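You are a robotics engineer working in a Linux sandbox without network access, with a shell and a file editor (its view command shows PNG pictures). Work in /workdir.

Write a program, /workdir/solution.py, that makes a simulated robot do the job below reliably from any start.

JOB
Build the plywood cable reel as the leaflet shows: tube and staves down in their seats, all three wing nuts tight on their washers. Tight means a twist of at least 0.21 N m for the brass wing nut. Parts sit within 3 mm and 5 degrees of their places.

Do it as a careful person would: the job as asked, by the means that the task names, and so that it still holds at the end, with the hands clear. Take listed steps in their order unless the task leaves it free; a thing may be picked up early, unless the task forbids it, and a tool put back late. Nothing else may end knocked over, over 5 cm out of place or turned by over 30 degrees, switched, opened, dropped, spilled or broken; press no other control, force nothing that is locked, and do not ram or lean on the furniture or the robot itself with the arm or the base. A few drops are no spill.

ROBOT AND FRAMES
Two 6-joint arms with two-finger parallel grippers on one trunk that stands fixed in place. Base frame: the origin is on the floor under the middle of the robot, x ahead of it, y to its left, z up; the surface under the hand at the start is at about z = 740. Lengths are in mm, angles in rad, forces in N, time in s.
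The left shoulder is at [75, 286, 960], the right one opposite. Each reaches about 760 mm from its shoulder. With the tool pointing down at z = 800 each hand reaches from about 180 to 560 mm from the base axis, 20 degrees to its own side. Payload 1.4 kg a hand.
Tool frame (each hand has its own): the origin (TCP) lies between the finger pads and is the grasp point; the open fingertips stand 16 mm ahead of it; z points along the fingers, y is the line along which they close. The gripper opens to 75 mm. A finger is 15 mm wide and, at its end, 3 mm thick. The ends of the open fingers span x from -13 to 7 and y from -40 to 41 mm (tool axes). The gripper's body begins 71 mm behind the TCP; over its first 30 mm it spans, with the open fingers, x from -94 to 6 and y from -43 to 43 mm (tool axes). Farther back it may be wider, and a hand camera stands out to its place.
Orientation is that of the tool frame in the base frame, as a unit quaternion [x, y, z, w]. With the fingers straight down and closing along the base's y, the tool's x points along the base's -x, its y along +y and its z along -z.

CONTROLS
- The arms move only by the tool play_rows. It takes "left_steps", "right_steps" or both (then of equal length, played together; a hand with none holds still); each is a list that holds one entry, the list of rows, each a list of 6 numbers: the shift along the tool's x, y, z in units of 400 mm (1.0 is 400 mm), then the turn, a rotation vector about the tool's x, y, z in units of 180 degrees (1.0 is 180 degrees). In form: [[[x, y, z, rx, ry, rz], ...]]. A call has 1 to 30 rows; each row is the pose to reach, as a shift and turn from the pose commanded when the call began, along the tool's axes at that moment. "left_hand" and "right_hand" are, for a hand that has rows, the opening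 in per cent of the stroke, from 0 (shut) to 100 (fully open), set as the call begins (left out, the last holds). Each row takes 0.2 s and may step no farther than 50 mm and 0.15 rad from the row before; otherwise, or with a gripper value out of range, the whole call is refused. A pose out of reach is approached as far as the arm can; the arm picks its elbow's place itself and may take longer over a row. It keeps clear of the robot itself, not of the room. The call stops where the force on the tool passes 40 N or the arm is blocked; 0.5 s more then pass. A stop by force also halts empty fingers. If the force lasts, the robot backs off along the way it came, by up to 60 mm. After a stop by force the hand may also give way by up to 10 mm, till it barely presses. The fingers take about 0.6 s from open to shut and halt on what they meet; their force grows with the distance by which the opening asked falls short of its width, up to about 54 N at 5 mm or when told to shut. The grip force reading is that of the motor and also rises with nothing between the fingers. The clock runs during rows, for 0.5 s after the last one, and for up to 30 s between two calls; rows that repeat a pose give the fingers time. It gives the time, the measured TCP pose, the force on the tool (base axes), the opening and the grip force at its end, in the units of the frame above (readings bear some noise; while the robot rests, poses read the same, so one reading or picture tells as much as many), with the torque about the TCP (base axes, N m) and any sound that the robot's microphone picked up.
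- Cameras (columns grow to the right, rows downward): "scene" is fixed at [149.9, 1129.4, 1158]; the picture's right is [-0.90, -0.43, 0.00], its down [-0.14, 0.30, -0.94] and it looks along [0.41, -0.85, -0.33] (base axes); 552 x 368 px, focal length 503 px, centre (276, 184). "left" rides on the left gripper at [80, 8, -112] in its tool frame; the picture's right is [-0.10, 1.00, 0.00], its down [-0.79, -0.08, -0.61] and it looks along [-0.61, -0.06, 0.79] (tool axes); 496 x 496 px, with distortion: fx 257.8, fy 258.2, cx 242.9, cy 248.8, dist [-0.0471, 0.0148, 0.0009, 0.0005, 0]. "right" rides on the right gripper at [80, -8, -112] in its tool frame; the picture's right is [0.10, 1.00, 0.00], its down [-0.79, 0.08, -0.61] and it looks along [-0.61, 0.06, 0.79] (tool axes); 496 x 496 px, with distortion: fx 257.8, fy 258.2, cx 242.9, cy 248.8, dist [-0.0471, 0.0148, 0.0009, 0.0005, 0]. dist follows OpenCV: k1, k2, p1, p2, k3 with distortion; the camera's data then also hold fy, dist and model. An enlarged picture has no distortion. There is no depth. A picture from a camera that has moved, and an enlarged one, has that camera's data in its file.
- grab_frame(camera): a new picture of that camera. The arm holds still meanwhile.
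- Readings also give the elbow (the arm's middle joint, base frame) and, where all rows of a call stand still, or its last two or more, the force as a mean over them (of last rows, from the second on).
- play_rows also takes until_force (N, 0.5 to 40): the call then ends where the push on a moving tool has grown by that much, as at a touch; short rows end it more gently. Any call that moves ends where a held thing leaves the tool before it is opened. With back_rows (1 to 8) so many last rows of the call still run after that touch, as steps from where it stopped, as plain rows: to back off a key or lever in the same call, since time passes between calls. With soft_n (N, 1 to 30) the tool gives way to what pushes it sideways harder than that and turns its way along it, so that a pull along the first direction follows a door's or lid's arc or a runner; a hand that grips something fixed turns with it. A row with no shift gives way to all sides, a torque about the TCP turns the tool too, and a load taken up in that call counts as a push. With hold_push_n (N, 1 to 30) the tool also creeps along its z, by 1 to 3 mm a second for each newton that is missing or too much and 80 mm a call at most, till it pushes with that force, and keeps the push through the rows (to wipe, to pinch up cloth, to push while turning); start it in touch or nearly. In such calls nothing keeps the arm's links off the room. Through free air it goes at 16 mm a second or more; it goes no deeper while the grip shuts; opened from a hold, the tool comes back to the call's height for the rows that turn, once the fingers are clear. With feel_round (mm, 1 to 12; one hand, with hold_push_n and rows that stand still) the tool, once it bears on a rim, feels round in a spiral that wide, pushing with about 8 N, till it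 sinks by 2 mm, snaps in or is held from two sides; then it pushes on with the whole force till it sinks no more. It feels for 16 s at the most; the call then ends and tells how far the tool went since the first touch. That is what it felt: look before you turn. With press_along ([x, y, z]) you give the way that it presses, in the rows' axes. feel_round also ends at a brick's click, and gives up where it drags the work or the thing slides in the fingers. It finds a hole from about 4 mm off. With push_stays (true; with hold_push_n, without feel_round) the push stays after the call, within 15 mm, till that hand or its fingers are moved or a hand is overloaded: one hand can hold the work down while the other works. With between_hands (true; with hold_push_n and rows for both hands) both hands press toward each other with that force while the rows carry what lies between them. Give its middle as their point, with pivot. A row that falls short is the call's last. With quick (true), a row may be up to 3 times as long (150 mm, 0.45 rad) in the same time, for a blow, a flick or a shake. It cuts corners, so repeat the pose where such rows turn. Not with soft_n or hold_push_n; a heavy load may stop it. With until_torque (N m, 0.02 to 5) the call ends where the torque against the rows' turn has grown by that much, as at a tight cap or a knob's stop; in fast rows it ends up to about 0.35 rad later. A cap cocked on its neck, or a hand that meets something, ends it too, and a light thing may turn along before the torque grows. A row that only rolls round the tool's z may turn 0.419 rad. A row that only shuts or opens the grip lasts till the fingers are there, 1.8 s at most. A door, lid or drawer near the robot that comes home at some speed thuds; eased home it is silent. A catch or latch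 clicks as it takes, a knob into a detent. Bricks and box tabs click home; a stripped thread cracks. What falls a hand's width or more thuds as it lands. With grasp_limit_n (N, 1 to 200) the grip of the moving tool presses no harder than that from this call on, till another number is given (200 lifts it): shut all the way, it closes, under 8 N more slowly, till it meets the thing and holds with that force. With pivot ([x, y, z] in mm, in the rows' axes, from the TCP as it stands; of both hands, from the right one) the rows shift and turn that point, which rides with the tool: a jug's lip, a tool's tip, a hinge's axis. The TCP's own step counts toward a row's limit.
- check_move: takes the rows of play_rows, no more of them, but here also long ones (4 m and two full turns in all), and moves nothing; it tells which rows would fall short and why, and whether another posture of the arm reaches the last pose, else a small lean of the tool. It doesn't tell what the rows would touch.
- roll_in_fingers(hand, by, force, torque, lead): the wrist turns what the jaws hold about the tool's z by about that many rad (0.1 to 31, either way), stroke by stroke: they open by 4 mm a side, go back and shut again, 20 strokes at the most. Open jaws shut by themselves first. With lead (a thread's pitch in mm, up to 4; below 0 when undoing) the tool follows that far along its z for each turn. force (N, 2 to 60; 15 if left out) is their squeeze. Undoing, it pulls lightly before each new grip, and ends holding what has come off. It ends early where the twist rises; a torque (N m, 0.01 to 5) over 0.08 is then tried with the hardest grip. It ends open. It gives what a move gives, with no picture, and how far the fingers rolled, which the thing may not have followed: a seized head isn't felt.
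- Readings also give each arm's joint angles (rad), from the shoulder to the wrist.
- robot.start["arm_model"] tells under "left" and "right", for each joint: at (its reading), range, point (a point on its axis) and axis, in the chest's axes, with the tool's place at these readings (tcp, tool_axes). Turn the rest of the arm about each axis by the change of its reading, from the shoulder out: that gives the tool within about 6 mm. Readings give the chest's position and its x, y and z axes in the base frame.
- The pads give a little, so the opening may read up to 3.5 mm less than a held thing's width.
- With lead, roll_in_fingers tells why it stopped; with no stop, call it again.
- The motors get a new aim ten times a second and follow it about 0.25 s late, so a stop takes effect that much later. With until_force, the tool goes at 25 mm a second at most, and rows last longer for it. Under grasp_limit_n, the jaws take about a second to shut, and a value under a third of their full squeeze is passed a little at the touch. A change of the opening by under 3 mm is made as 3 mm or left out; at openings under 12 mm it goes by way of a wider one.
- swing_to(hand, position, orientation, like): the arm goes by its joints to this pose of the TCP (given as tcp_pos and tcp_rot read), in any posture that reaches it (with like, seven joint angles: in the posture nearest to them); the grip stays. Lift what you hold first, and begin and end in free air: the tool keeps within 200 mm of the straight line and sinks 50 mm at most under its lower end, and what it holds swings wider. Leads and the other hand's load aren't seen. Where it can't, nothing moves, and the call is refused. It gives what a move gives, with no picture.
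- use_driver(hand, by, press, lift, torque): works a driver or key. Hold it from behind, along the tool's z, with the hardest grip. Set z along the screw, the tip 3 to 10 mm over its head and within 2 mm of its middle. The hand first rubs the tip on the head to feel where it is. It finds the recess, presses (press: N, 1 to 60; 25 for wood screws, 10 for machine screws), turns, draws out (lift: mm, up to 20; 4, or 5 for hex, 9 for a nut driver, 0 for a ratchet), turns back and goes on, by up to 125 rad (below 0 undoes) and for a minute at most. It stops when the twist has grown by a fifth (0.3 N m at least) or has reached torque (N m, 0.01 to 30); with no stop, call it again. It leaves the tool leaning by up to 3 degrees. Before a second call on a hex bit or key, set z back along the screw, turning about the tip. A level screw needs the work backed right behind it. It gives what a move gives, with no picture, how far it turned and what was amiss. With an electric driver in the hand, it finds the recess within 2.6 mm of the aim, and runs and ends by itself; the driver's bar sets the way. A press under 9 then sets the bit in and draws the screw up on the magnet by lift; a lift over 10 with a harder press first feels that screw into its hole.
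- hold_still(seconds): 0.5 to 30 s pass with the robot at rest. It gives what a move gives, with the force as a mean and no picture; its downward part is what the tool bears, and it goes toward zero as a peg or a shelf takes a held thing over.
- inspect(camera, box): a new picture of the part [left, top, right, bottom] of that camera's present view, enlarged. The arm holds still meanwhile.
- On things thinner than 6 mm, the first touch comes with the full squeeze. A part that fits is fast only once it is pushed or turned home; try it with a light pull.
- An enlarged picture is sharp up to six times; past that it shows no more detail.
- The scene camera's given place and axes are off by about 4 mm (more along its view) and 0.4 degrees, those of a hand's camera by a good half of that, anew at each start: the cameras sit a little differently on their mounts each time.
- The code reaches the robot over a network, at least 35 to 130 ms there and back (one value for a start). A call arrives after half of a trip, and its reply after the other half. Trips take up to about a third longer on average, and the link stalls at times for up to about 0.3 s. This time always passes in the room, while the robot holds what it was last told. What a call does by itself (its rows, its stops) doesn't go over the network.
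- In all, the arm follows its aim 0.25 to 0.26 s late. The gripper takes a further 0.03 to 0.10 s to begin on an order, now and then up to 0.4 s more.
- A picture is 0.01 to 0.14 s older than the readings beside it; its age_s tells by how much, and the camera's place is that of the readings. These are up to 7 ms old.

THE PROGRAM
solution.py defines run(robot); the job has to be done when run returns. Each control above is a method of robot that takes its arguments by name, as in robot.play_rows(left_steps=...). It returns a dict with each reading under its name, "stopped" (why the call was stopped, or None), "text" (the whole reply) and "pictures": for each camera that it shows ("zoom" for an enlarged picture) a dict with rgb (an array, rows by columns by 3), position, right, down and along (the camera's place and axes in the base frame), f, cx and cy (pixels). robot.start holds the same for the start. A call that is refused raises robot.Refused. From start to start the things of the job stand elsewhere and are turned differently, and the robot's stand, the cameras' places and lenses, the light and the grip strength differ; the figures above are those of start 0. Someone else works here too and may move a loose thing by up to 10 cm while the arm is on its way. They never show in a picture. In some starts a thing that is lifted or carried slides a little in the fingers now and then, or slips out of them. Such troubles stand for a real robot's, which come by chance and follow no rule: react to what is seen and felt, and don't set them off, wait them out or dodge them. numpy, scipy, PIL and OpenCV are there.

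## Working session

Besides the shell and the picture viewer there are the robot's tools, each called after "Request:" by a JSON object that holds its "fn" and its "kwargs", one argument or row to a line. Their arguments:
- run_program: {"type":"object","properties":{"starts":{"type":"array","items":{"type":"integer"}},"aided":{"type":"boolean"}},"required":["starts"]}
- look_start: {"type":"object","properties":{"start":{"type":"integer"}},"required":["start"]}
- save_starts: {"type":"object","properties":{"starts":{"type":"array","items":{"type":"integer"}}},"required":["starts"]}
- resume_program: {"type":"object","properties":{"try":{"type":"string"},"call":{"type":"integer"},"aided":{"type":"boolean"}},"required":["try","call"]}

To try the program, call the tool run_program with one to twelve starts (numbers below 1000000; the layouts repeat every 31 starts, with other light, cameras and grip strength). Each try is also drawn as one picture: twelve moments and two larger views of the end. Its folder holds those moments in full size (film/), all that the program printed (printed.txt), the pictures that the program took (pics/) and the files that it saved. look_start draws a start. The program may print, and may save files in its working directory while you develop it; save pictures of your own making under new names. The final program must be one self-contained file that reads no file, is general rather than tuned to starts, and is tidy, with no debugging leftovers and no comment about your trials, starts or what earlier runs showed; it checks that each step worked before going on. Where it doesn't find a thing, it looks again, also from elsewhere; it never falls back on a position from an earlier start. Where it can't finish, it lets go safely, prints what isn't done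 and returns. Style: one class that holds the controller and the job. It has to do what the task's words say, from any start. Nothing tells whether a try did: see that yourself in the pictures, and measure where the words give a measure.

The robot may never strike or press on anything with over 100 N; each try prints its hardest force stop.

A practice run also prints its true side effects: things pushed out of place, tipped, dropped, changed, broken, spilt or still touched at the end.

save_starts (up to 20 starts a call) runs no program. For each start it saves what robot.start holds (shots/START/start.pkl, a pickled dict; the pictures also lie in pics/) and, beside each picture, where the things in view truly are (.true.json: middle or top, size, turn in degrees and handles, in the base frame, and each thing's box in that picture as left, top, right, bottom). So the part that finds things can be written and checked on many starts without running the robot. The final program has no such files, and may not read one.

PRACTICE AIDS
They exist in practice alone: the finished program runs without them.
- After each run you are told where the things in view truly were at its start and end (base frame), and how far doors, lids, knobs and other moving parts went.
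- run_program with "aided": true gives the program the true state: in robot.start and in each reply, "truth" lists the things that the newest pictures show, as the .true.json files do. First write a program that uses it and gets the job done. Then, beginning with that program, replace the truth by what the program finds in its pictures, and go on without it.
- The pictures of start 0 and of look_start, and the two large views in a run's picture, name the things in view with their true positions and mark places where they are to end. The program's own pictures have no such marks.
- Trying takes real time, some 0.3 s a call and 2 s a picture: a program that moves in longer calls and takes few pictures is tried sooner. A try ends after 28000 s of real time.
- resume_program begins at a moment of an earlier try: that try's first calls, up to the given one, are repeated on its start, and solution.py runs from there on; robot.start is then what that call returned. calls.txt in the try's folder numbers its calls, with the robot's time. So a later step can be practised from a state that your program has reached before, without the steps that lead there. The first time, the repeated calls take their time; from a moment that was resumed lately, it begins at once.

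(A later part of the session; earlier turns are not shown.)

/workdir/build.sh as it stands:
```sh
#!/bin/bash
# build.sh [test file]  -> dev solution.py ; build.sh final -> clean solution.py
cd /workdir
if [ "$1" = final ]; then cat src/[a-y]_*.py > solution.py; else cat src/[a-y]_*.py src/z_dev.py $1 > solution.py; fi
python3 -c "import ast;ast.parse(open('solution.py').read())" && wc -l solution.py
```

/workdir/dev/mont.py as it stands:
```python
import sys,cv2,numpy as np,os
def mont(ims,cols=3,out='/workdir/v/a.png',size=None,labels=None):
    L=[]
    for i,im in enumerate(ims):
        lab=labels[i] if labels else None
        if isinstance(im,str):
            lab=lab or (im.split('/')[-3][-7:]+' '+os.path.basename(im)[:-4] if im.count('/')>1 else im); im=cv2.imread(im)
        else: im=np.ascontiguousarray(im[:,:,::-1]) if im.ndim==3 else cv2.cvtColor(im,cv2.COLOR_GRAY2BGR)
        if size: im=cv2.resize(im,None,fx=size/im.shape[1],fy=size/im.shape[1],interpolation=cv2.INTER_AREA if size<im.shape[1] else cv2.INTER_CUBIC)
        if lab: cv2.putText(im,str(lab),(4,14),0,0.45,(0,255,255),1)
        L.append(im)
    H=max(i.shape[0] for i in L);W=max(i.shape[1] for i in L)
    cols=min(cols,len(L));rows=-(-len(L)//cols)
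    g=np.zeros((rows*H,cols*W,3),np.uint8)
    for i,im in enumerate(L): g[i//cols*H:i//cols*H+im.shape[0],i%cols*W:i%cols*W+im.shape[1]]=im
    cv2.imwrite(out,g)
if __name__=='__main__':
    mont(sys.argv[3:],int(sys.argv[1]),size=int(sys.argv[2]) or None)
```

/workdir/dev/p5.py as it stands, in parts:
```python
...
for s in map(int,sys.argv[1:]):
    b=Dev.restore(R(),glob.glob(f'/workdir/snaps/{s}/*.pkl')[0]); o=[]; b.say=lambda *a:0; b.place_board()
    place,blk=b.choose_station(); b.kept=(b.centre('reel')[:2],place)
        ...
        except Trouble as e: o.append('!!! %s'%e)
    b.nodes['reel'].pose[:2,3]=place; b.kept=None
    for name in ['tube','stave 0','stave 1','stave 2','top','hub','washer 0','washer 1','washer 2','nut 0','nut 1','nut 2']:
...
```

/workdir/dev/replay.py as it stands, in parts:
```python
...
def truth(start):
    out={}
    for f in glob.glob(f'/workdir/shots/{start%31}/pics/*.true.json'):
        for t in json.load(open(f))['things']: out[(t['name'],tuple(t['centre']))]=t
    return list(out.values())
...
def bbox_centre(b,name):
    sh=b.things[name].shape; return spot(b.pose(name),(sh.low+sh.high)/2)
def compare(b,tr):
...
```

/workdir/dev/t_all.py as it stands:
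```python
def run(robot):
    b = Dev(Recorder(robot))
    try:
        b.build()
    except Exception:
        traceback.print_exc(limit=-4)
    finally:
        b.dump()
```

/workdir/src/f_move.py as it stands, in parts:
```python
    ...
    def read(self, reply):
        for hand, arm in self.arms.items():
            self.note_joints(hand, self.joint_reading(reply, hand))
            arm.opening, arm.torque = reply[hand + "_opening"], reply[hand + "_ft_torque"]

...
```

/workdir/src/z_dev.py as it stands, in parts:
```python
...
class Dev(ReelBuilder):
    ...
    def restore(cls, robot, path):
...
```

Request:
{"fn": "run_program", "kwargs": {
  "starts": [12,13,14,15,16,17,18,19,20,21,22,23],
  "aided": true
}}

```text
start 12: the program ran to its end; ended at 16 s after 19 calls; force stops 0; side effects: none; picture: runs/025_start12/film.png
truly, at the start (base frame, mm): bottom flange with tie rods middle [550.0, -3.0, 820.0], turned 3.0 degrees; arbor tube middle [645.0, 195.0, 808.0], turned 111.0 degrees; drum stave middle [262.0, -182.0, 803.0], turned -179.0 degrees; drum stave middle [453.0, -390.0, 803.0], turned 8.0 degrees; drum stave middle [703.0, -313.0, 803.0], turned -83.0 degrees; top flange middle [406.0, 342.0, 764.0], turned -34.0 degrees; hub plate middle [560.0, -225.0, 748.0], turned -90.0 degrees; wide washer middle [400.0, -181.0, 757.0], turned -90.0 degrees; wide washer middle [400.0, -225.0, 757.0], turned -90.0 degrees; wide washer middle [400.0, -269.0, 757.0], turned -90.0 degrees; brass wing nut middle [331.0, -303.0, 746.0], turned 119.0 degrees; brass wing nut middle [331.0, -96.0, 745.0], turned 111.0 degrees; brass wing nut middle [458.0, -273.0, 745.0], turned -36.0 degrees; hardware board middle [365.0,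 -225.0, 748.0], turned -90.0 degrees; flange rest middle [372.0, 263.0, 752.0], turned -97.0 degrees
truly, at the end (base frame, mm): bottom flange with tie rods middle [550.0, -3.0, 820.0], turned 3.0 degrees; arbor tube middle [645.0, 195.0, 808.0], turned 111.0 degrees; drum stave middle [262.0, -182.0, 803.0], turned -179.0 degrees; drum stave middle [453.0, -390.0, 803.0], turned 8.0 degrees; drum stave middle [703.0, -313.0, 803.0], turned -83.0 degrees; top flange middle [406.0, 342.0, 764.0], turned -34.0 degrees; hub plate middle [560.0, -225.0, 748.0], turned -90.0 degrees; wide washer middle [400.0, -181.0, 757.0], turned -90.0 degrees; wide washer middle [400.0, -225.0, 757.0], turned -90.0 degrees; wide washer middle [400.0, -269.0, 757.0], turned -90.0 degrees; brass wing nut middle [331.0, -303.0, 746.0], turned 119.0 degrees; brass wing nut middle [331.0, -96.0, 745.0], turned 111.0 degrees; brass wing nut middle [458.0, -273.0, 745.0], turned -36.0 degrees; flange rest middle [372.0, 263.0, 752.0], turned -97.0 degrees; hardware board middle [365.0, -225.0, 748.0], turned -90.0 degrees
[19 16s] survey nut 2:0.52

start 13: the program ran to its end; ended at 15 s after 19 calls; force stops 0; side effects: none; picture: runs/025_start13/film.png
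truly, at the start (base frame, mm): bottom flange with tie rods middle [491.0, 210.0, 820.0], turned 86.0 degrees; arbor tube middle [643.0, 414.0, 808.0], turned -153.0 degrees; drum stave middle [249.0, -194.0, 803.0], turned -13.0 degrees; drum stave middle [435.0, -190.0, 803.0], turned 59.0 degrees; drum stave middle [582.0, -193.0, 803.0], turned 60.0 degrees; top flange middle [383.0, 517.0, 768.0], turned -96.0 degrees; hub plate middle [572.0, -22.0, 748.0], turned -91.0 degrees; wide washer middle [360.0, 11.0, 757.0], turned -87.0 degrees; wide washer middle [362.0, -33.0, 757.0], turned -87.0 degrees; wide washer middle [365.0, -77.0, 757.0], turned -87.0 degrees; brass wing nut middle [295.0, 99.0, 745.0], turned 161.0 degrees; brass wing nut middle [321.0, -260.0, 745.0], turned -31.0 degrees; brass wing nut middle [264.0, 211.0, 745.0], turned -105.0 degrees; hardware board middle [328.0, -35.0, 748.0], turned -87.0 degrees
truly, at the end (base frame, mm): bottom flange with tie rods middle [491.0, 210.0, 820.0], turned 86.0 degrees; arbor tube middle [643.0, 414.0, 808.0], turned -153.0 degrees; drum stave middle [249.0, -194.0, 803.0], turned -13.0 degrees; drum stave middle [435.0, -190.0, 803.0], turned 59.0 degrees; drum stave middle [582.0, -193.0, 803.0], turned 60.0 degrees; top flange middle [383.0, 517.0, 768.0], turned -96.0 degrees; hub plate middle [572.0, -22.0, 748.0], turned -91.0 degrees; wide washer middle [360.0, 11.0, 757.0], turned -87.0 degrees; wide washer middle [362.0, -33.0, 757.0], turned -87.0 degrees; wide washer middle [365.0, -77.0, 757.0], turned -87.0 degrees; brass wing nut middle [295.0, 99.0, 745.0], turned 161.0 degrees; brass wing nut middle [321.0, -260.0, 745.0], turned -31.0 degrees; brass wing nut middle [264.0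, 211.0, 745.0], turned -105.0 degrees; hardware board middle [328.0, -35.0, 748.0], turned -87.0 degrees; flange rest middle [383.0, 517.0, 752.0], turned -96.0 degrees
[19 15s] survey

start 14: the program ran to its end; ended at 15 s after 19 calls; force stops 0; side effects: none; picture: runs/025_start14/film.png
truly, at the start (base frame, mm): bottom flange with tie rods middle [575.0, 243.0, 820.0], turned -91.0 degrees; arbor tube middle [781.0, 490.0, 808.0], turned 74.0 degrees; drum stave middle [408.0, -204.0, 803.0], turned -12.0 degrees; drum stave middle [516.0, -190.0, 803.0], turned -134.0 degrees; drum stave middle [711.0, -128.0, 803.0], turned 84.0 degrees; top flange middle [567.0, 607.0, 768.0], turned -103.0 degrees; hub plate middle [641.0, 2.0, 748.0], turned -153.0 degrees; wide washer middle [487.0, 20.0, 757.0], turned -89.0 degrees; wide washer middle [488.0, -24.0, 757.0], turned -89.0 degrees; wide washer middle [488.0, -68.0, 757.0], turned -89.0 degrees; brass wing nut middle [392.0, 371.0, 745.0], turned -58.0 degrees; brass wing nut middle [434.0, -57.0, 753.0], turned -154.0 degrees; brass wing nut middle [386.0, 297.0, 745.0], turned 17.0 degrees; hardware board middle [453.0, -24.0, 748.0], turned -89.0 degrees
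truly, at the end (base frame, mm): bottom flange with tie rods middle [575.0, 243.0, 820.0], turned -91.0 degrees; arbor tube middle [781.0, 490.0, 808.0], turned 74.0 degrees; drum stave middle [408.0, -204.0, 803.0], turned -12.0 degrees; drum stave middle [516.0, -190.0, 803.0], turned -134.0 degrees; drum stave middle [711.0, -128.0, 803.0], turned 84.0 degrees; top flange middle [567.0, 607.0, 768.0], turned -103.0 degrees; hub plate middle [641.0, 2.0, 748.0], turned -153.0 degrees; wide washer middle [487.0, 20.0, 757.0], turned -89.0 degrees; wide washer middle [488.0, -24.0, 757.0], turned -89.0 degrees; wide washer middle [488.0, -68.0, 757.0], turned -89.0 degrees; brass wing nut middle [392.0, 371.0, 745.0], turned -58.0 degrees; brass wing nut middle [434.0, -57.0, 753.0], turned -154.0 degrees; brass wing nut middle [386.0, 297.0, 745.0], turned 17.0 degrees; hardware board middle [453.0, -24.0, 748.0], turned -89.0 degrees; flange rest middle [567.0, 607.0, 752.0], turned -103.0 degrees
[19 15s] survey

start 15: the program ran to its end; ended at 17 s after 19 calls; force stops 0; side effects: none; picture: runs/025_start15/film.png
truly, at the start (base frame, mm): bottom flange with tie rods middle [474.0, 194.0, 820.0], turned -180.0 degrees; arbor tube middle [392.0, 417.0, 808.0], turned -127.0 degrees; drum stave middle [278.0, -222.0, 803.0], turned -102.0 degrees; drum stave middle [434.0, -292.0, 803.0], turned -88.0 degrees; drum stave middle [541.0, -196.0, 803.0], turned 116.0 degrees; top flange middle [329.0, 641.0, 762.0], turned 71.0 degrees; hub plate middle [585.0, -15.0, 748.0], turned 89.0 degrees; wide washer middle [401.0, -55.0, 757.0], turned -105.0 degrees; wide washer middle [390.0, -97.0, 757.0], turned -105.0 degrees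; wide washer middle [378.0, -140.0, 757.0], turned -105.0 degrees; brass wing nut middle [281.0, 116.0, 745.0], turned -158.0 degrees; brass wing nut middle [224.0, -94.0, 745.0], turned -136.0 degrees; brass wing nut middle [477.0, -53.0, 745.0], turned 93.0 degrees; hardware board middle [356.0, -88.0, 748.0], turned -105.0 degrees
truly, at the end (base frame, mm): bottom flange with tie rods middle [474.0, 194.0, 820.0], turned -180.0 degrees; arbor tube middle [392.0, 417.0, 808.0], turned -127.0 degrees; drum stave middle [278.0, -222.0, 803.0], turned -102.0 degrees; drum stave middle [434.0, -292.0, 803.0], turned -88.0 degrees; drum stave middle [541.0, -196.0, 803.0], turned 116.0 degrees; top flange middle [329.0, 641.0, 762.0], turned 71.0 degrees; hub plate middle [585.0, -15.0, 748.0], turned 89.0 degrees; wide washer middle [401.0, -55.0, 757.0], turned -105.0 degrees; wide washer middle [390.0, -97.0, 757.0], turned -105.0 degrees; wide washer middle [378.0, -140.0, 757.0], turned -105.0 degrees; brass wing nut middle [281.0, 116.0, 745.0], turned -158.0 degrees; brass wing nut middle [224.0, -94.0, 745.0], turned -136.0 degrees; brass wing nut middle [477.0, -53.0, 745.0], turned 93.0 degrees; hardware board middle [356.0, -88.0, 748.0], turned -105.0 degrees; flange rest middle [368.0, 551.0, 752.0], turned -72.0 degrees
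[19 16s] survey

start 16: the program ran to its end; ended at 15 s after 19 calls; force stops 0; side effects: none; picture: runs/025_start16/film.png
truly, at the start (base frame, mm): bottom flange with tie rods middle [491.0, 247.0, 820.0], turned -88.0 degrees; arbor tube middle [704.0, 237.0, 808.0], turned 65.0 degrees; drum stave middle [350.0, -195.0, 803.0], turned 178.0 degrees; drum stave middle [455.0, -228.0, 803.0], turned -12.0 degrees; drum stave middle [691.0, -188.0, 803.0], turned 68.0 degrees; top flange middle [437.0, 574.0, 762.0], turned 15.0 degrees; hub plate middle [547.0, 11.0, 748.0], turned -72.0 degrees; wide washer middle [411.0, 13.0, 757.0], turned -99.0 degrees; wide washer middle [404.0, -30.0, 757.0], turned -99.0 degrees; wide washer middle [398.0, -74.0, 757.0], turned -99.0 degrees; brass wing nut middle [678.0, 100.0, 745.0], turned -115.0 degrees; brass wing nut middle [533.0, -175.0, 745.0], turned -73.0 degrees; brass wing nut middle [279.0, -135.0, 745.0], turned -123.0 degrees; hardware board middle [370.0, -25.0, 748.0], turned -99.0 degrees; flange rest middle [447.0, 476.0, 752.0], turned -90.0 degrees
truly, at the end (base frame, mm): bottom flange with tie rods middle [491.0, 247.0, 820.0], turned -88.0 degrees; arbor tube middle [704.0, 237.0, 808.0], turned 65.0 degrees; drum stave middle [350.0, -195.0, 803.0], turned 178.0 degrees; drum stave middle [455.0, -228.0, 803.0], turned -12.0 degrees; drum stave middle [691.0, -188.0, 803.0], turned 68.0 degrees; top flange middle [437.0, 574.0, 762.0], turned 15.0 degrees; hub plate middle [547.0, 11.0, 748.0], turned -72.0 degrees; wide washer middle [411.0, 13.0, 757.0], turned -99.0 degrees; wide washer middle [404.0, -30.0, 757.0], turned -99.0 degrees; wide washer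 middle [398.0, -74.0, 757.0], turned -99.0 degrees; brass wing nut middle [678.0, 100.0, 745.0], turned -115.0 degrees; brass wing nut middle [533.0, -175.0, 745.0], turned -73.0 degrees; brass wing nut middle [279.0, -135.0, 745.0], turned -123.0 degrees; hardware board middle [370.0, -25.0, 748.0], turned -99.0 degrees; flange rest middle [447.0, 476.0, 752.0], turned -90.0 degrees
[19 15s] survey nut 1:0.68 nut 2:0.56

start 17: the program ran to its end; ended at 17 s after 19 calls; force stops 0; side effects: none; picture: runs/025_start17/film.png
truly, at the start (base frame, mm): bottom flange with tie rods middle [517.0, 119.0, 820.0], turned -80.0 degrees; arbor tube middle [741.0, 93.0, 808.0], turned 159.0 degrees; drum stave middle [426.0, -290.0, 803.0], turned 179.0 degrees; drum stave middle [496.0, -269.0, 803.0], turned 1.0 degrees; drum stave middle [646.0, -396.0, 803.0], turned 180.0 degrees; top flange middle [592.0, 535.0, 763.0], turned -150.0 degrees; hub plate middle [611.0, -141.0, 748.0], turned -166.0 degrees; wide washer middle [412.0, -93.0, 757.0], turned -87.0 degrees; wide washer middle [414.0, -137.0, 757.0], turned -87.0 degrees; wide washer middle [416.0, -181.0, 757.0], turned -87.0 degrees; brass wing nut middle [339.0, -271.0, 745.0], turned 109.0 degrees; brass wing nut middle [492.0, -169.0, 745.0], turned 43.0 degrees; brass wing nut middle [385.0, -190.0, 753.0], turned 101.0 degrees; hardware board middle [379.0, -138.0, 748.0], turned -87.0 degrees
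truly, at the end (base frame, mm): bottom flange with tie rods middle [517.0, 119.0, 820.0], turned -80.0 degrees; arbor tube middle [741.0, 93.0, 808.0], turned 159.0 degrees; drum stave middle [426.0, -290.0, 803.0], turned 179.0 degrees; drum stave middle [496.0, -269.0, 803.0], turned 1.0 degrees; drum stave middle [646.0, -396.0, 803.0], turned 180.0 degrees; top flange middle [592.0, 535.0, 763.0], turned -150.0 degrees; hub plate middle [611.0, -141.0, 748.0], turned -166.0 degrees; wide washer middle [412.0, -93.0, 757.0], turned -87.0 degrees; wide washer middle [414.0, -137.0, 757.0], turned -87.0 degrees; wide washer middle [416.0, -181.0, 757.0], turned -87.0 degrees; brass wing nut middle [339.0, -271.0, 745.0], turned 109.0 degrees; brass wing nut middle [492.0, -169.0, 745.0], turned 43.0 degrees; brass wing nut middle [385.0, -190.0, 753.0], turned 101.0 degrees; hardware board middle [379.0, -138.0, 748.0], turned -87.0 degrees; flange rest middle [612.0, 439.0, 752.0], turned -69.0 degrees
[19 17s] survey

start 18: the program ran to its end; ended at 15 s after 19 calls; force stops 0; side effects: none; picture: runs/025_start18/film.png
truly, at the start (base frame, mm): bottom flange with tie rods middle [407.0, 235.0, 820.0], turned -170.0 degrees; arbor tube middle [691.0, 219.0, 808.0], turned 155.0 degrees; drum stave middle [309.0, -262.0, 803.0], turned -152.0 degrees; drum stave middle [540.0, -285.0, 803.0], turned 144.0 degrees; drum stave middle [668.0, 18.0, 803.0], turned 3.0 degrees; top flange middle [475.0, 612.0, 765.0], turned 122.0 degrees; hub plate middle [544.0, -41.0, 748.0], turned -105.0 degrees; wide washer middle [384.0, 38.0, 757.0], turned -83.0 degrees; wide washer middle [389.0, -5.0, 757.0], turned -83.0 degrees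; wide washer middle [395.0, -49.0, 757.0], turned -83.0 degrees; brass wing nut middle [420.0, -185.0, 745.0], turned 178.0 degrees; brass wing nut middle [531.0, -164.0, 745.0], turned -154.0 degrees; brass wing nut middle [341.0, -145.0, 745.0], turned 99.0 degrees; hardware board middle [354.0, -9.0, 748.0], turned -83.0 degrees
truly, at the end (base frame, mm): bottom flange with tie rods middle [407.0, 235.0, 820.0], turned -170.0 degrees; arbor tube middle [691.0, 219.0, 808.0], turned 155.0 degrees; drum stave middle [309.0, -262.0, 803.0], turned -152.0 degrees; drum stave middle [540.0, -285.0, 803.0], turned 144.0 degrees; drum stave middle [668.0, 18.0, 803.0], turned 3.0 degrees; top flange middle [475.0, 612.0, 765.0], turned 122.0 degrees; hub plate middle [544.0, -41.0, 748.0], turned -105.0 degrees; wide washer middle [384.0, 38.0, 757.0], turned -83.0 degrees; wide washer middle [389.0, -5.0, 757.0], turned -83.0 degrees; wide washer middle [395.0, -49.0, 757.0], turned -83.0 degrees; brass wing nut middle [420.0, -185.0, 745.0], turned 178.0 degrees; brass wing nut middle [531.0, -164.0, 745.0], turned -154.0 degrees; brass wing nut middle [341.0, -145.0, 745.0], turned 99.0 degrees; hardware board middle [354.0, -9.0, 748.0], turned -83.0 degrees; flange rest middle [471.0, 533.0, 752.0], turned -93.0 degrees
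[19 15s] survey

start 19: the program ran to its end; ended at 15 s after 19 calls; force stops 0; side effects: none; picture: runs/025_start19/film.png
truly, at the start (base frame, mm): bottom flange with tie rods middle [473.0, 249.0, 820.0], turned -88.0 degrees; arbor tube middle [684.0, 176.0, 808.0], turned -90.0 degrees; drum stave middle [528.0, -297.0, 803.0], turned -72.0 degrees; drum stave middle [483.0, -122.0, 803.0], turned -83.0 degrees; drum stave middle [657.0, -125.0, 803.0], turned 63.0 degrees; top flange middle [470.0, 595.0, 764.0], turned -132.0 degrees; hub plate middle [534.0, 27.0, 748.0], turned -91.0 degrees; wide washer middle [402.0, 42.0, 757.0], turned -87.0 degrees; wide washer middle [404.0, -2.0, 757.0], turned -87.0 degrees; wide washer middle [407.0, -46.0, 757.0], turned -87.0 degrees; brass wing nut middle [272.0, 58.0, 745.0], turned 22.0 degrees; brass wing nut middle [277.0, 314.0, 745.0], turned -102.0 degrees; brass wing nut middle [386.0, -331.0, 745.0], turned -27.0 degrees; hardware board middle [369.0, -4.0, 748.0], turned -87.0 degrees
truly, at the end (base frame, mm): bottom flange with tie rods middle [473.0, 249.0, 820.0], turned -88.0 degrees; arbor tube middle [684.0, 176.0, 808.0], turned -90.0 degrees; drum stave middle [528.0, -297.0, 803.0], turned -72.0 degrees; drum stave middle [483.0, -122.0, 803.0], turned -83.0 degrees; drum stave middle [657.0, -125.0, 803.0], turned 63.0 degrees; top flange middle [470.0, 595.0, 764.0], turned -132.0 degrees; hub plate middle [534.0, 27.0, 748.0], turned -91.0 degrees; wide washer middle [402.0, 42.0, 757.0], turned -87.0 degrees; wide washer middle [404.0, -2.0, 757.0], turned -87.0 degrees; wide washer middle [407.0, -46.0, 757.0], turned -87.0 degrees; brass wing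 nut middle [272.0, 58.0, 745.0], turned 22.0 degrees; brass wing nut middle [277.0, 314.0, 745.0], turned -102.0 degrees; brass wing nut middle [386.0, -331.0, 745.0], turned -27.0 degrees; hardware board middle [369.0, -4.0, 748.0], turned -87.0 degrees; flange rest middle [488.0, 512.0, 752.0], turned -65.0 degrees
[19 14s] survey

start 20: the program ran to its end; ended at 17 s after 19 calls; force stops 0; side effects: none; picture: runs/025_start20/film.png
truly, at the start (base frame, mm): bottom flange with tie rods middle [460.0, 209.0, 820.0], turned 2.0 degrees; arbor tube middle [649.0, 292.0, 808.0], turned -135.0 degrees; drum stave middle [339.0, -207.0, 803.0], turned 21.0 degrees; drum stave middle [512.0, -305.0, 803.0], turned 9.0 degrees; drum stave middle [649.0, -257.0, 803.0], turned 5.0 degrees; top flange middle [486.0, 539.0, 768.0], turned -82.0 degrees; hub plate middle [585.0, -16.0, 748.0], turned 82.0 degrees; wide washer middle [383.0, 6.0, 757.0], turned -82.0 degrees; wide washer middle [389.0, -38.0, 757.0], turned -82.0 degrees; wide washer middle [395.0, -81.0, 757.0], turned -82.0 degrees; brass wing nut middle [501.0, -150.0, 745.0], turned 13.0 degrees; brass wing nut middle [478.0, -89.0, 745.0], turned -153.0 degrees; brass wing nut middle [434.0, -166.0, 745.0], turned 153.0 degrees; hardware board middle [354.0, -42.0, 748.0], turned -82.0 degrees
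truly, at the end (base frame, mm): bottom flange with tie rods middle [460.0, 209.0, 820.0], turned 2.0 degrees; arbor tube middle [649.0, 292.0, 808.0], turned -135.0 degrees; drum stave middle [339.0, -207.0, 803.0], turned 21.0 degrees; drum stave middle [512.0, -305.0, 803.0], turned 9.0 degrees; drum stave middle [649.0, -257.0, 803.0], turned 5.0 degrees; top flange middle [486.0, 539.0, 768.0], turned -82.0 degrees; hub plate middle [585.0, -16.0, 748.0], turned 82.0 degrees; wide washer middle [383.0, 6.0, 757.0], turned -82.0 degrees; wide washer middle [389.0, -38.0, 757.0], turned -82.0 degrees; wide washer middle [395.0, -81.0, 757.0], turned -82.0 degrees; brass wing nut middle [501.0, -150.0, 745.0], turned 13.0 degrees; brass wing nut middle [478.0, -89.0, 745.0], turned -153.0 degrees; brass wing nut middle [434.0, -166.0, 745.0], turned 153.0 degrees; hardware board middle [354.0, -42.0, 748.0], turned -82.0 degrees; flange rest middle [486.0, 539.0, 752.0], turned -82.0 degrees
[19 16s] survey

start 21: the program ran to its end; ended at 16 s after 19 calls; force stops 0; side effects: none; picture: runs/025_start21/film.png
truly, at the start (base frame, mm): bottom flange with tie rods middle [516.0, 275.0, 820.0], turned -98.0 degrees; arbor tube middle [729.0, 330.0, 808.0], turned 23.0 degrees; drum stave middle [383.0, -150.0, 803.0], turned -69.0 degrees; drum stave middle [502.0, -128.0, 803.0], turned 12.0 degrees; drum stave middle [617.0, -185.0, 803.0], turned 58.0 degrees; top flange middle [597.0, 631.0, 764.0], turned -175.0 degrees; hub plate middle [646.0, 11.0, 748.0], turned -54.0 degrees; wide washer middle [439.0, 68.0, 757.0], turned -93.0 degrees; wide washer middle [437.0, 25.0, 757.0], turned -93.0 degrees; wide washer middle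 [435.0, -19.0, 757.0], turned -93.0 degrees; brass wing nut middle [506.0, 26.0, 745.0], turned 174.0 degrees; brass wing nut middle [324.0, -29.0, 749.0], turned 114.0 degrees; brass wing nut middle [333.0, 189.0, 745.0], turned 46.0 degrees; hardware board middle [402.0, 26.0, 748.0], turned -93.0 degrees
truly, at the end (base frame, mm): bottom flange with tie rods middle [516.0, 275.0, 820.0], turned -98.0 degrees; arbor tube middle [729.0, 330.0, 808.0], turned 23.0 degrees; drum stave middle [383.0, -150.0, 803.0], turned -69.0 degrees; drum stave middle [502.0, -128.0, 803.0], turned 12.0 degrees; drum stave middle [617.0, -185.0, 803.0], turned 58.0 degrees; top flange middle [597.0, 631.0, 764.0], turned -175.0 degrees; hub plate middle [646.0, 11.0, 748.0], turned -54.0 degrees; wide washer middle [439.0, 68.0, 757.0], turned -93.0 degrees; wide washer middle [437.0, 25.0, 757.0], turned -93.0 degrees; wide washer middle [435.0, -19.0, 757.0], turned -93.0 degrees; brass wing nut middle [506.0, 26.0, 745.0], turned 174.0 degrees; brass wing nut middle [324.0, -29.0, 749.0], turned 114.0 degrees; brass wing nut middle [333.0, 189.0, 745.0], turned 46.0 degrees; hardware board middle [402.0, 26.0, 748.0], turned -93.0 degrees; flange rest middle [602.0, 548.0, 752.0], turned -80.0 degrees
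[19 15s] survey

start 22: the program ran to its end; ended at 16 s after 19 calls; force stops 0; side effects: none; picture: runs/025_start22/film.png
truly, at the start (base frame, mm): bottom flange with tie rods middle [497.0, 183.0, 820.0], turned -96.0 degrees; arbor tube middle [681.0, 115.0, 808.0], turned 149.0 degrees; drum stave middle [397.0, -331.0, 803.0], turned -16.0 degrees; drum stave middle [472.0, -191.0, 803.0], turned -78.0 degrees; drum stave middle [679.0, -243.0, 803.0], turned -111.0 degrees; top flange middle [440.0, 580.0, 766.0], turned 145.0 degrees; hub plate middle [658.0, -92.0, 748.0], turned -175.0 degrees; wide washer middle [475.0, -19.0, 757.0], turned -85.0 degrees; wide washer middle [479.0, -63.0, 757.0], turned -85.0 degrees; wide washer middle [483.0, -107.0, 757.0], turned -85.0 degrees; brass wing nut middle [353.0, -214.0, 745.0], turned -115.0 degrees; brass wing nut middle [344.0, -63.0, 745.0], turned 120.0 degrees; brass wing nut middle [320.0, 144.0, 745.0], turned 127.0 degrees; hardware board middle [444.0, -66.0, 748.0], turned -85.0 degrees; flange rest middle [447.0, 504.0, 752.0], turned -98.0 degrees
truly, at the end (base frame, mm): bottom flange with tie rods middle [497.0, 183.0, 820.0], turned -96.0 degrees; arbor tube middle [681.0, 115.0, 808.0], turned 149.0 degrees; drum stave middle [397.0, -331.0, 803.0], turned -16.0 degrees; drum stave middle [472.0, -191.0, 803.0], turned -78.0 degrees; drum stave middle [679.0, -243.0, 803.0], turned -111.0 degrees; top flange middle [440.0, 580.0, 766.0], turned 145.0 degrees; hub plate middle [658.0, -92.0, 748.0], turned -175.0 degrees; wide washer middle [475.0, -19.0, 757.0], turned -85.0 degrees; wide washer middle [479.0, -63.0, 757.0], turned -85.0 degrees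; wide washer middle [483.0, -107.0, 757.0], turned -85.0 degrees; brass wing nut middle [353.0, -214.0, 745.0], turned -115.0 degrees; brass wing nut middle [344.0, -63.0, 745.0], turned 120.0 degrees; brass wing nut middle [320.0, 144.0, 745.0], turned 127.0 degrees; hardware board middle [444.0, -66.0, 748.0], turned -85.0 degrees; flange rest middle [447.0, 504.0, 752.0], turned -98.0 degrees
[19 15s] survey

start 23: the program ran to its end; ended at 15 s after 19 calls; force stops 0; side effects: none; picture: runs/025_start23/film.png
truly, at the start (base frame, mm): bottom flange with tie rods middle [506.0, 208.0, 820.0], turned -93.0 degrees; arbor tube middle [636.0, 405.0, 808.0], turned 71.0 degrees; drum stave middle [306.0, -196.0, 803.0], turned 8.0 degrees; drum stave middle [428.0, -215.0, 803.0], turned -119.0 degrees; drum stave middle [595.0, -228.0, 803.0], turned 95.0 degrees; top flange middle [408.0, 557.0, 765.0], turned -167.0 degrees; hub plate middle [592.0, -45.0, 748.0], turned 5.0 degrees; wide washer middle [400.0, 19.0, 757.0], turned -90.0 degrees; wide washer middle [400.0, -25.0, 757.0], turned -90.0 degrees; wide washer middle [400.0, -69.0, 757.0], turned -90.0 degrees; brass wing nut middle [475.0, -20.0, 745.0], turned -172.0 degrees; brass wing nut middle [281.0, 115.0, 745.0], turned 64.0 degrees; brass wing nut middle [485.0, -74.0, 745.0], turned 112.0 degrees; hardware board middle [365.0, -25.0, 748.0], turned -90.0 degrees; flange rest middle [386.0, 482.0, 752.0], turned -96.0 degrees
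truly, at the end (base frame, mm): bottom flange with tie rods middle [506.0, 208.0, 820.0], turned -93.0 degrees; arbor tube middle [636.0, 405.0, 808.0], turned 71.0 degrees; drum stave middle [306.0, -196.0, 803.0], turned 8.0 degrees; drum stave middle [428.0, -215.0, 803.0], turned -119.0 degrees; drum stave middle [595.0, -228.0, 803.0], turned 95.0 degrees; top flange middle [408.0, 557.0, 765.0], turned -167.0 degrees; hub plate middle [592.0, -45.0, 748.0], turned 5.0 degrees; wide washer middle [400.0, 19.0, 757.0], turned -90.0 degrees; wide washer middle [400.0, -25.0, 757.0], turned -90.0 degrees; wide washer middle [400.0, -69.0, 757.0], turned -90.0 degrees; brass wing nut middle [475.0, -20.0, 745.0], turned -172.0 degrees; brass wing nut middle [281.0, 115.0, 745.0], turned 64.0 degrees; brass wing nut middle [485.0, -74.0, 745.0], turned 112.0 degrees; hardware board middle [365.0, -25.0, 748.0], turned -90.0 degrees; flange rest middle [386.0, 482.0, 752.0], turned -96.0 degrees
[19 15s] survey
```

```bash
cd /workdir; for s in $(seq 12 23); do mkdir -p snaps/$s; rm -f snaps/$s/*; cp runs/025_start$s/snap_0019.pkl snaps/$s/; done; cat > dev/cmp.py <<'E'
exec(open('/workdir/dev/replay.py').read())
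class R: n=0; t=0
for s in map(int,sys.argv[1:]):
    b=Dev.restore(R(),glob.glob(f'/workdir/snaps/{s}/*.pkl')[0])
    for k in [n for n in b.things if n.split()[0] in ('rod','ribs')]: del b.things[k]
    print(s,' '.join(compare(b,truth(s))),'LOST',[n for n,t in b.things.items() if t.lost])
E
export OMP_NUM_THREADS=1; python3 dev/cmp.py $(seq 12 23); sed -i 's/; b.place_board()//' dev/p5.py; sed -i "s/    b.nodes\['reel'\].pose\[:2,3\]=place; b.kept=None/&\n    for name in b.others(None):\n        if kind_of(name)=='nut' and b.shaded(name):\n            try: o.append('SHADE '+bring(b,name,False))\n            except Trouble as e: o.append('!!! shade %s'%e)/" dev/p5.py; sed -i 's/; o=\[\]; b.say=lambda \*a:0/&; s<12 and b.place_board()/' dev/p5.py; tail -18 dev/p5.py
```

```text
12 reel:[2, 0, -11] dy-0 t0/0 top:[2, 0, 15] dy-0 t9/9 stave 0:[1, 3, 11] dy-0 t0/0 stave 1:[0, 2, 11] dy-1 t0/0 stave 2:[-1, 0, 11] dy-0 t0/0 hub:[0, 2, 11] dy-0 t0/0 tube:[1, -1, 12] dy0 t0/0 washer 0:[0, 2, 11] dy0 t0/0 washer 1:[0, 2, 11] dy0 t0/0 washer 2:[0, 2, 11] dy0 t0/0 board:[0, 2, 7] dy0 t0/0 nut 0:[1, 2, 11] dy-1 t114/113 nut 1:[0, 1, 11] dy0 t112/113 nut 2:[117, 96, 15] dy159 t0/113 LOST ['nut 2']
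13 reel:[-9, 2, -11] dy0 t0/0 top:[-1, -2, 14] dy0 t0/0 stave 0:[2, 2, 11] dy0 t0/0 stave 1:[2, 2, 11] dy-0 t0/0 stave 2:[1, 1, 11] dy-0 t0/0 hub:[2, 1, 11] dy0 t0/0 tube:[-1, 0, 12] dy0 t0/0 washer 0:[2, 1, 11] dy0 t0/0 washer 1:[1, 1, 11] dy0 t0/0 washer 2:[2, 1, 11] dy0 t0/0 board:[1, 0, 7] dy0 t0/0 nut 0:[1, 1, 12] dy-2 t114/113 nut 1:[2, 1, 12] dy1 t113/113 nut 2:[1, -1, 11] dy0 t113/113 LOST []
14 reel:[1, -1, -11] dy0 t0/0 top:[-1, 0, 15] dy-0 t0/0 stave 0:[2, 1, 11] dy0 t0/0 stave 1:[1, 1, 11] dy-0 t0/0 stave 2:[1, 0, 11] dy-0 t0/0 hub:[2, 1, 12] dy0 t0/0 tube:[-2, 0, 11] dy0 t0/0 washer 0:[1, 1, 11] dy0 t0/0 washer 1:[1, 1, 11] dy0 t0/0 washer 2:[1, 1, 11] dy0 t0/0 board:[1, 0, 7] dy0 t0/0 nut 0:[1, 1, 11] dy1 t113/113 nut 1:[0, 0, 12] dy3 t114/113 nut 2:[1, 1, 11] dy-2 t114/113 LOST []
15 reel:[-4, -1, -11] dy-0 t0/0 top:[3, -2, 14] dy0 t8/8 stave 0:[-1, 2, 10] dy-0 t0/0 stave 1:[-1, 0, 11] dy-1 t0/0 stave 2:[-1, 3, 11] dy-0 t0/0 hub:[0, 0, 11] dy-1 t0/0 tube:[1, -1, 11] dy0 t0/0 washer 0:[-1, 2, 11] dy0 t0/0 washer 1:[-1, 1, 11] dy0 t0/0 washer 2:[-1, 2, 11] dy0 t0/0 board:[-1, 1, 7] dy0 t0/0 nut 0:[0, 2, 11] dy-2 t113/113 nut 1:[1, 1, 11] dy-2 t113/113 nut 2:[-1, 1, 11] dy-1 t113/113 LOST []
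16 reel:[0, 4, -11] dy0 t0/0 top:[1, -1, 15] dy0 t8/8 stave 0:[1, 1, 11] dy-0 t0/0 stave 1:[2, 1, 11] dy0 t0/0 stave 2:[0, 0, 11] dy-0 t0/0 hub:[2, 0, 11] dy0 t0/0 tube:[0, -1, 11] dy0 t0/0 washer 0:[1, 1, 11] dy0 t0/0 washer 1:[1, 1, 11] dy0 t0/0 washer 2:[1, 1, 11] dy0 t0/0 board:[1, 0, 7] dy0 t0/0 nut 0:[2, 2, 11] dy-2 t113/113 nut 1:[0, -1, 11] dy-2 t113/113 nut 2:[0, 5, 11] dy28 t112/113 LOST []
17 reel:[-4, -1, -11] dy0 t0/0 top:[-3, -3, 15] dy1 t8/8 stave 0:[3, 1, 11] dy-1 t0/0 stave 1:[4, 0, 11] dy0 t0/0 stave 2:[3, 0, 11] dy0 t0/0 hub:[3, 1, 10] dy0 t0/0 tube:[2, 1, 11] dy0 t0/0 washer 0:[2, 0, 11] dy0 t0/0 washer 1:[3, 0, 11] dy0 t0/0 washer 2:[2, 0, 11] dy0 t0/0 board:[2, -1, 7] dy0 t0/0 nut 0:[2, 0, 11] dy-2 t112/113 nut 1:[2, 0, 11] dy3 t114/113 nut 2:[3, 0, 11] dy0 t113/113 LOST []
18 reel:[-3, 0, -11] dy-0 t0/0 top:[-1, -1, 15] dy-1 t9/9 stave 0:[-1, 0, 11] dy-0 t0/0 stave 1:[0, 0, 11] dy0 t0/0 stave 2:[0, 2, 11] dy-0 t0/0 hub:[0, 0, 11] dy-0 t0/0 tube:[0, -1, 11] dy0 t0/0 washer 0:[0, 1, 11] dy0 t0/0 washer 1:[-1, 1, 11] dy0 t0/0 washer 2:[0, 1, 11] dy0 t0/0 board:[0, 0, 7] dy0 t0/0 nut 0:[0, 2, 11] dy-0 t113/113 nut 1:[0, 1, 11] dy-2 t112/113 nut 2:[-1, 0, 11] dy-0 t112/113 LOST []
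19 reel:[-4, -1, -11] dy0 t0/0 top:[0, -1, 15] dy-0 t9/9 stave 0:[-1, 1, 11] dy-1 t0/0 stave 1:[-1, 0, 11] dy-1 t0/0 stave 2:[-1, 1, 11] dy-1 t0/0 hub:[0, 1, 11] dy0 t0/0 tube:[-1, 0, 12] dy0 t0/0 washer 0:[-1, 1, 11] dy0 t0/0 washer 1:[-1, 1, 11] dy0 t0/0 washer 2:[0, 1, 11] dy0 t0/0 board:[0, 1, 7] dy0 t0/0 nut 0:[-1, 1, 11] dy-2 t112/113 nut 1:[1, 0, 12] dy1 t114/113 nut 2:[0, 1, 11] dy1 t114/113 LOST []
20 reel:[-9, -3, -11] dy-1 t0/0 top:[3, -2, 15] dy-0 t0/0 stave 0:[-6, 0, 11] dy-0 t0/0 stave 1:[-4, 2, 11] dy-1 t0/0 stave 2:[-5, -2, 11] dy-1 t0/0 hub:[-1, -1, 11] dy-0 t0/0 tube:[1, -3, 11] dy0 t0/0 washer 0:[-2, 2, 11] dy0 t0/0 washer 1:[-3, 1, 11] dy0 t0/0 washer 2:[-2, 1, 11] dy0 t0/0 board:[-2, 1, 7] dy0 t0/0 nut 0:[-3, 0, 11] dy-3 t113/113 nut 1:[-3, 0, 11] dy-3 t114/113 nut 2:[-4, 0, 11] dy2 t113/113 LOST []
21 reel:[-1, 5, -11] dy0 t0/0 top:[-2, -1, 15] dy-0 t9/9 stave 0:[3, 1, 11] dy-0 t0/0 stave 1:[3, 1, 11] dy-0 t0/0 stave 2:[3, 2, 11] dy0 t0/0 hub:[2, 1, 11] dy0 t0/0 tube:[-1, 1, 12] dy0 t0/0 washer 0:[2, 1, 11] dy0 t0/0 washer 1:[2, 0, 11] dy0 t0/0 washer 2:[2, 0, 11] dy0 t0/0 board:[2, 0, 7] dy0 t0/0 nut 0:[2, 1, 11] dy-2 t113/113 nut 1:[1, -1, 11] dy2 t113/113 nut 2:[3, 0, 12] dy-178 t1/0 LOST []
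22 reel:[-6, 2, -11] dy-0 t0/0 top:[1, -1, 14] dy-1 t10/10 stave 0:[1, 1, 11] dy0 t0/0 stave 1:[2, 0, 11] dy1 t0/0 stave 2:[3, 0, 11] dy-0 t0/0 hub:[2, 0, 11] dy0 t0/0 tube:[1, 1, 11] dy0 t0/0 washer 0:[1, 0, 11] dy0 t0/0 washer 1:[1, 1, 11] dy0 t0/0 washer 2:[1, 1, 11] dy0 t0/0 board:[1, 0, 7] dy0 t0/0 nut 0:[1, 0, 11] dy-1 t113/113 nut 1:[1, 1, 10] dy-0 t114/113 nut 2:[1, 0, 9] dy3 t113/113 LOST []
23 reel:[2, 2, -11] dy0 t0/0 top:[0, -2, 15] dy0 t10/10 stave 0:[1, 1, 11] dy0 t0/0 stave 1:[1, 0, 11] dy0 t0/0 stave 2:[0, 1, 11] dy0 t0/0 hub:[1, 1, 11] dy-0 t0/0 tube:[-1, -1, 11] dy0 t0/0 washer 0:[1, 1, 11] dy0 t0/0 washer 1:[0, 1, 11] dy0 t0/0 washer 2:[1, 1, 11] dy0 t0/0 board:[1, 0, 7] dy0 t0/0 nut 0:[1, 1, 11] dy-0 t113/113 nut 1:[1, 0, 11] dy-0 t114/113 nut 2:[1, 0, 12] dy-4 t113/113 LOST []
for s in map(int,sys.argv[1:]):
    b=Dev.restore(R(),glob.glob(f'/workdir/snaps/{s}/*.pkl')[0]); o=[]; b.say=lambda *a:0; s<12 and b.place_board()
    place,blk=b.choose_station(); b.kept=(b.centre('reel')[:2],place)
    for name in blk:
        try: o.append(bring(b,name,False))
        except Trouble as e: o.append('!!! %s'%e)
    b.nodes['reel'].pose[:2,3]=place; b.kept=None
    for name in b.others(None):
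        if kind_of(name)=='nut' and b.shaded(name):
            try: o.append('SHADE '+bring(b,name,False))
            except Trouble as e: o.append('!!! shade %s'%e)
    for name in ['tube','stave 0','stave 1','stave 2','top','hub','washer 0','washer 1','washer 2','nut 0','nut 1','nut 2']:
        try: o.append(bring(b,name))
        except Trouble as e:
            o.append('!!! %s %s'%(name,e)); 
            for a in b.arms.values(): a.held=None
            b.anchor(name,None,b.seats(name)[0],np.ones(6)); b.reparent(name,'reel'); b.things[name].seat=b.nodes[name].pose
    print(s,' | '.join(o),flush=True)
```

```bash
cd /workdir; sed -i "s/    sh=b.things\[name\].shape; return spot(b.pose(name),(sh.low+sh.high)\/2)/    sh=b.things[name].shape; return spot(b.pose(name),(sh.low+sh.high)\/2+[0,0,11*(name=='reel')])/" dev/replay.py; cp -r src bak/019; ./build.sh dev/t_all.py; OMP_NUM_THREADS=1 nohup nice python3 dev/p5.py $(seq 12 23) > /tmp/dry1.txt 2>&1 &
```

```text
2346 solution.py
```

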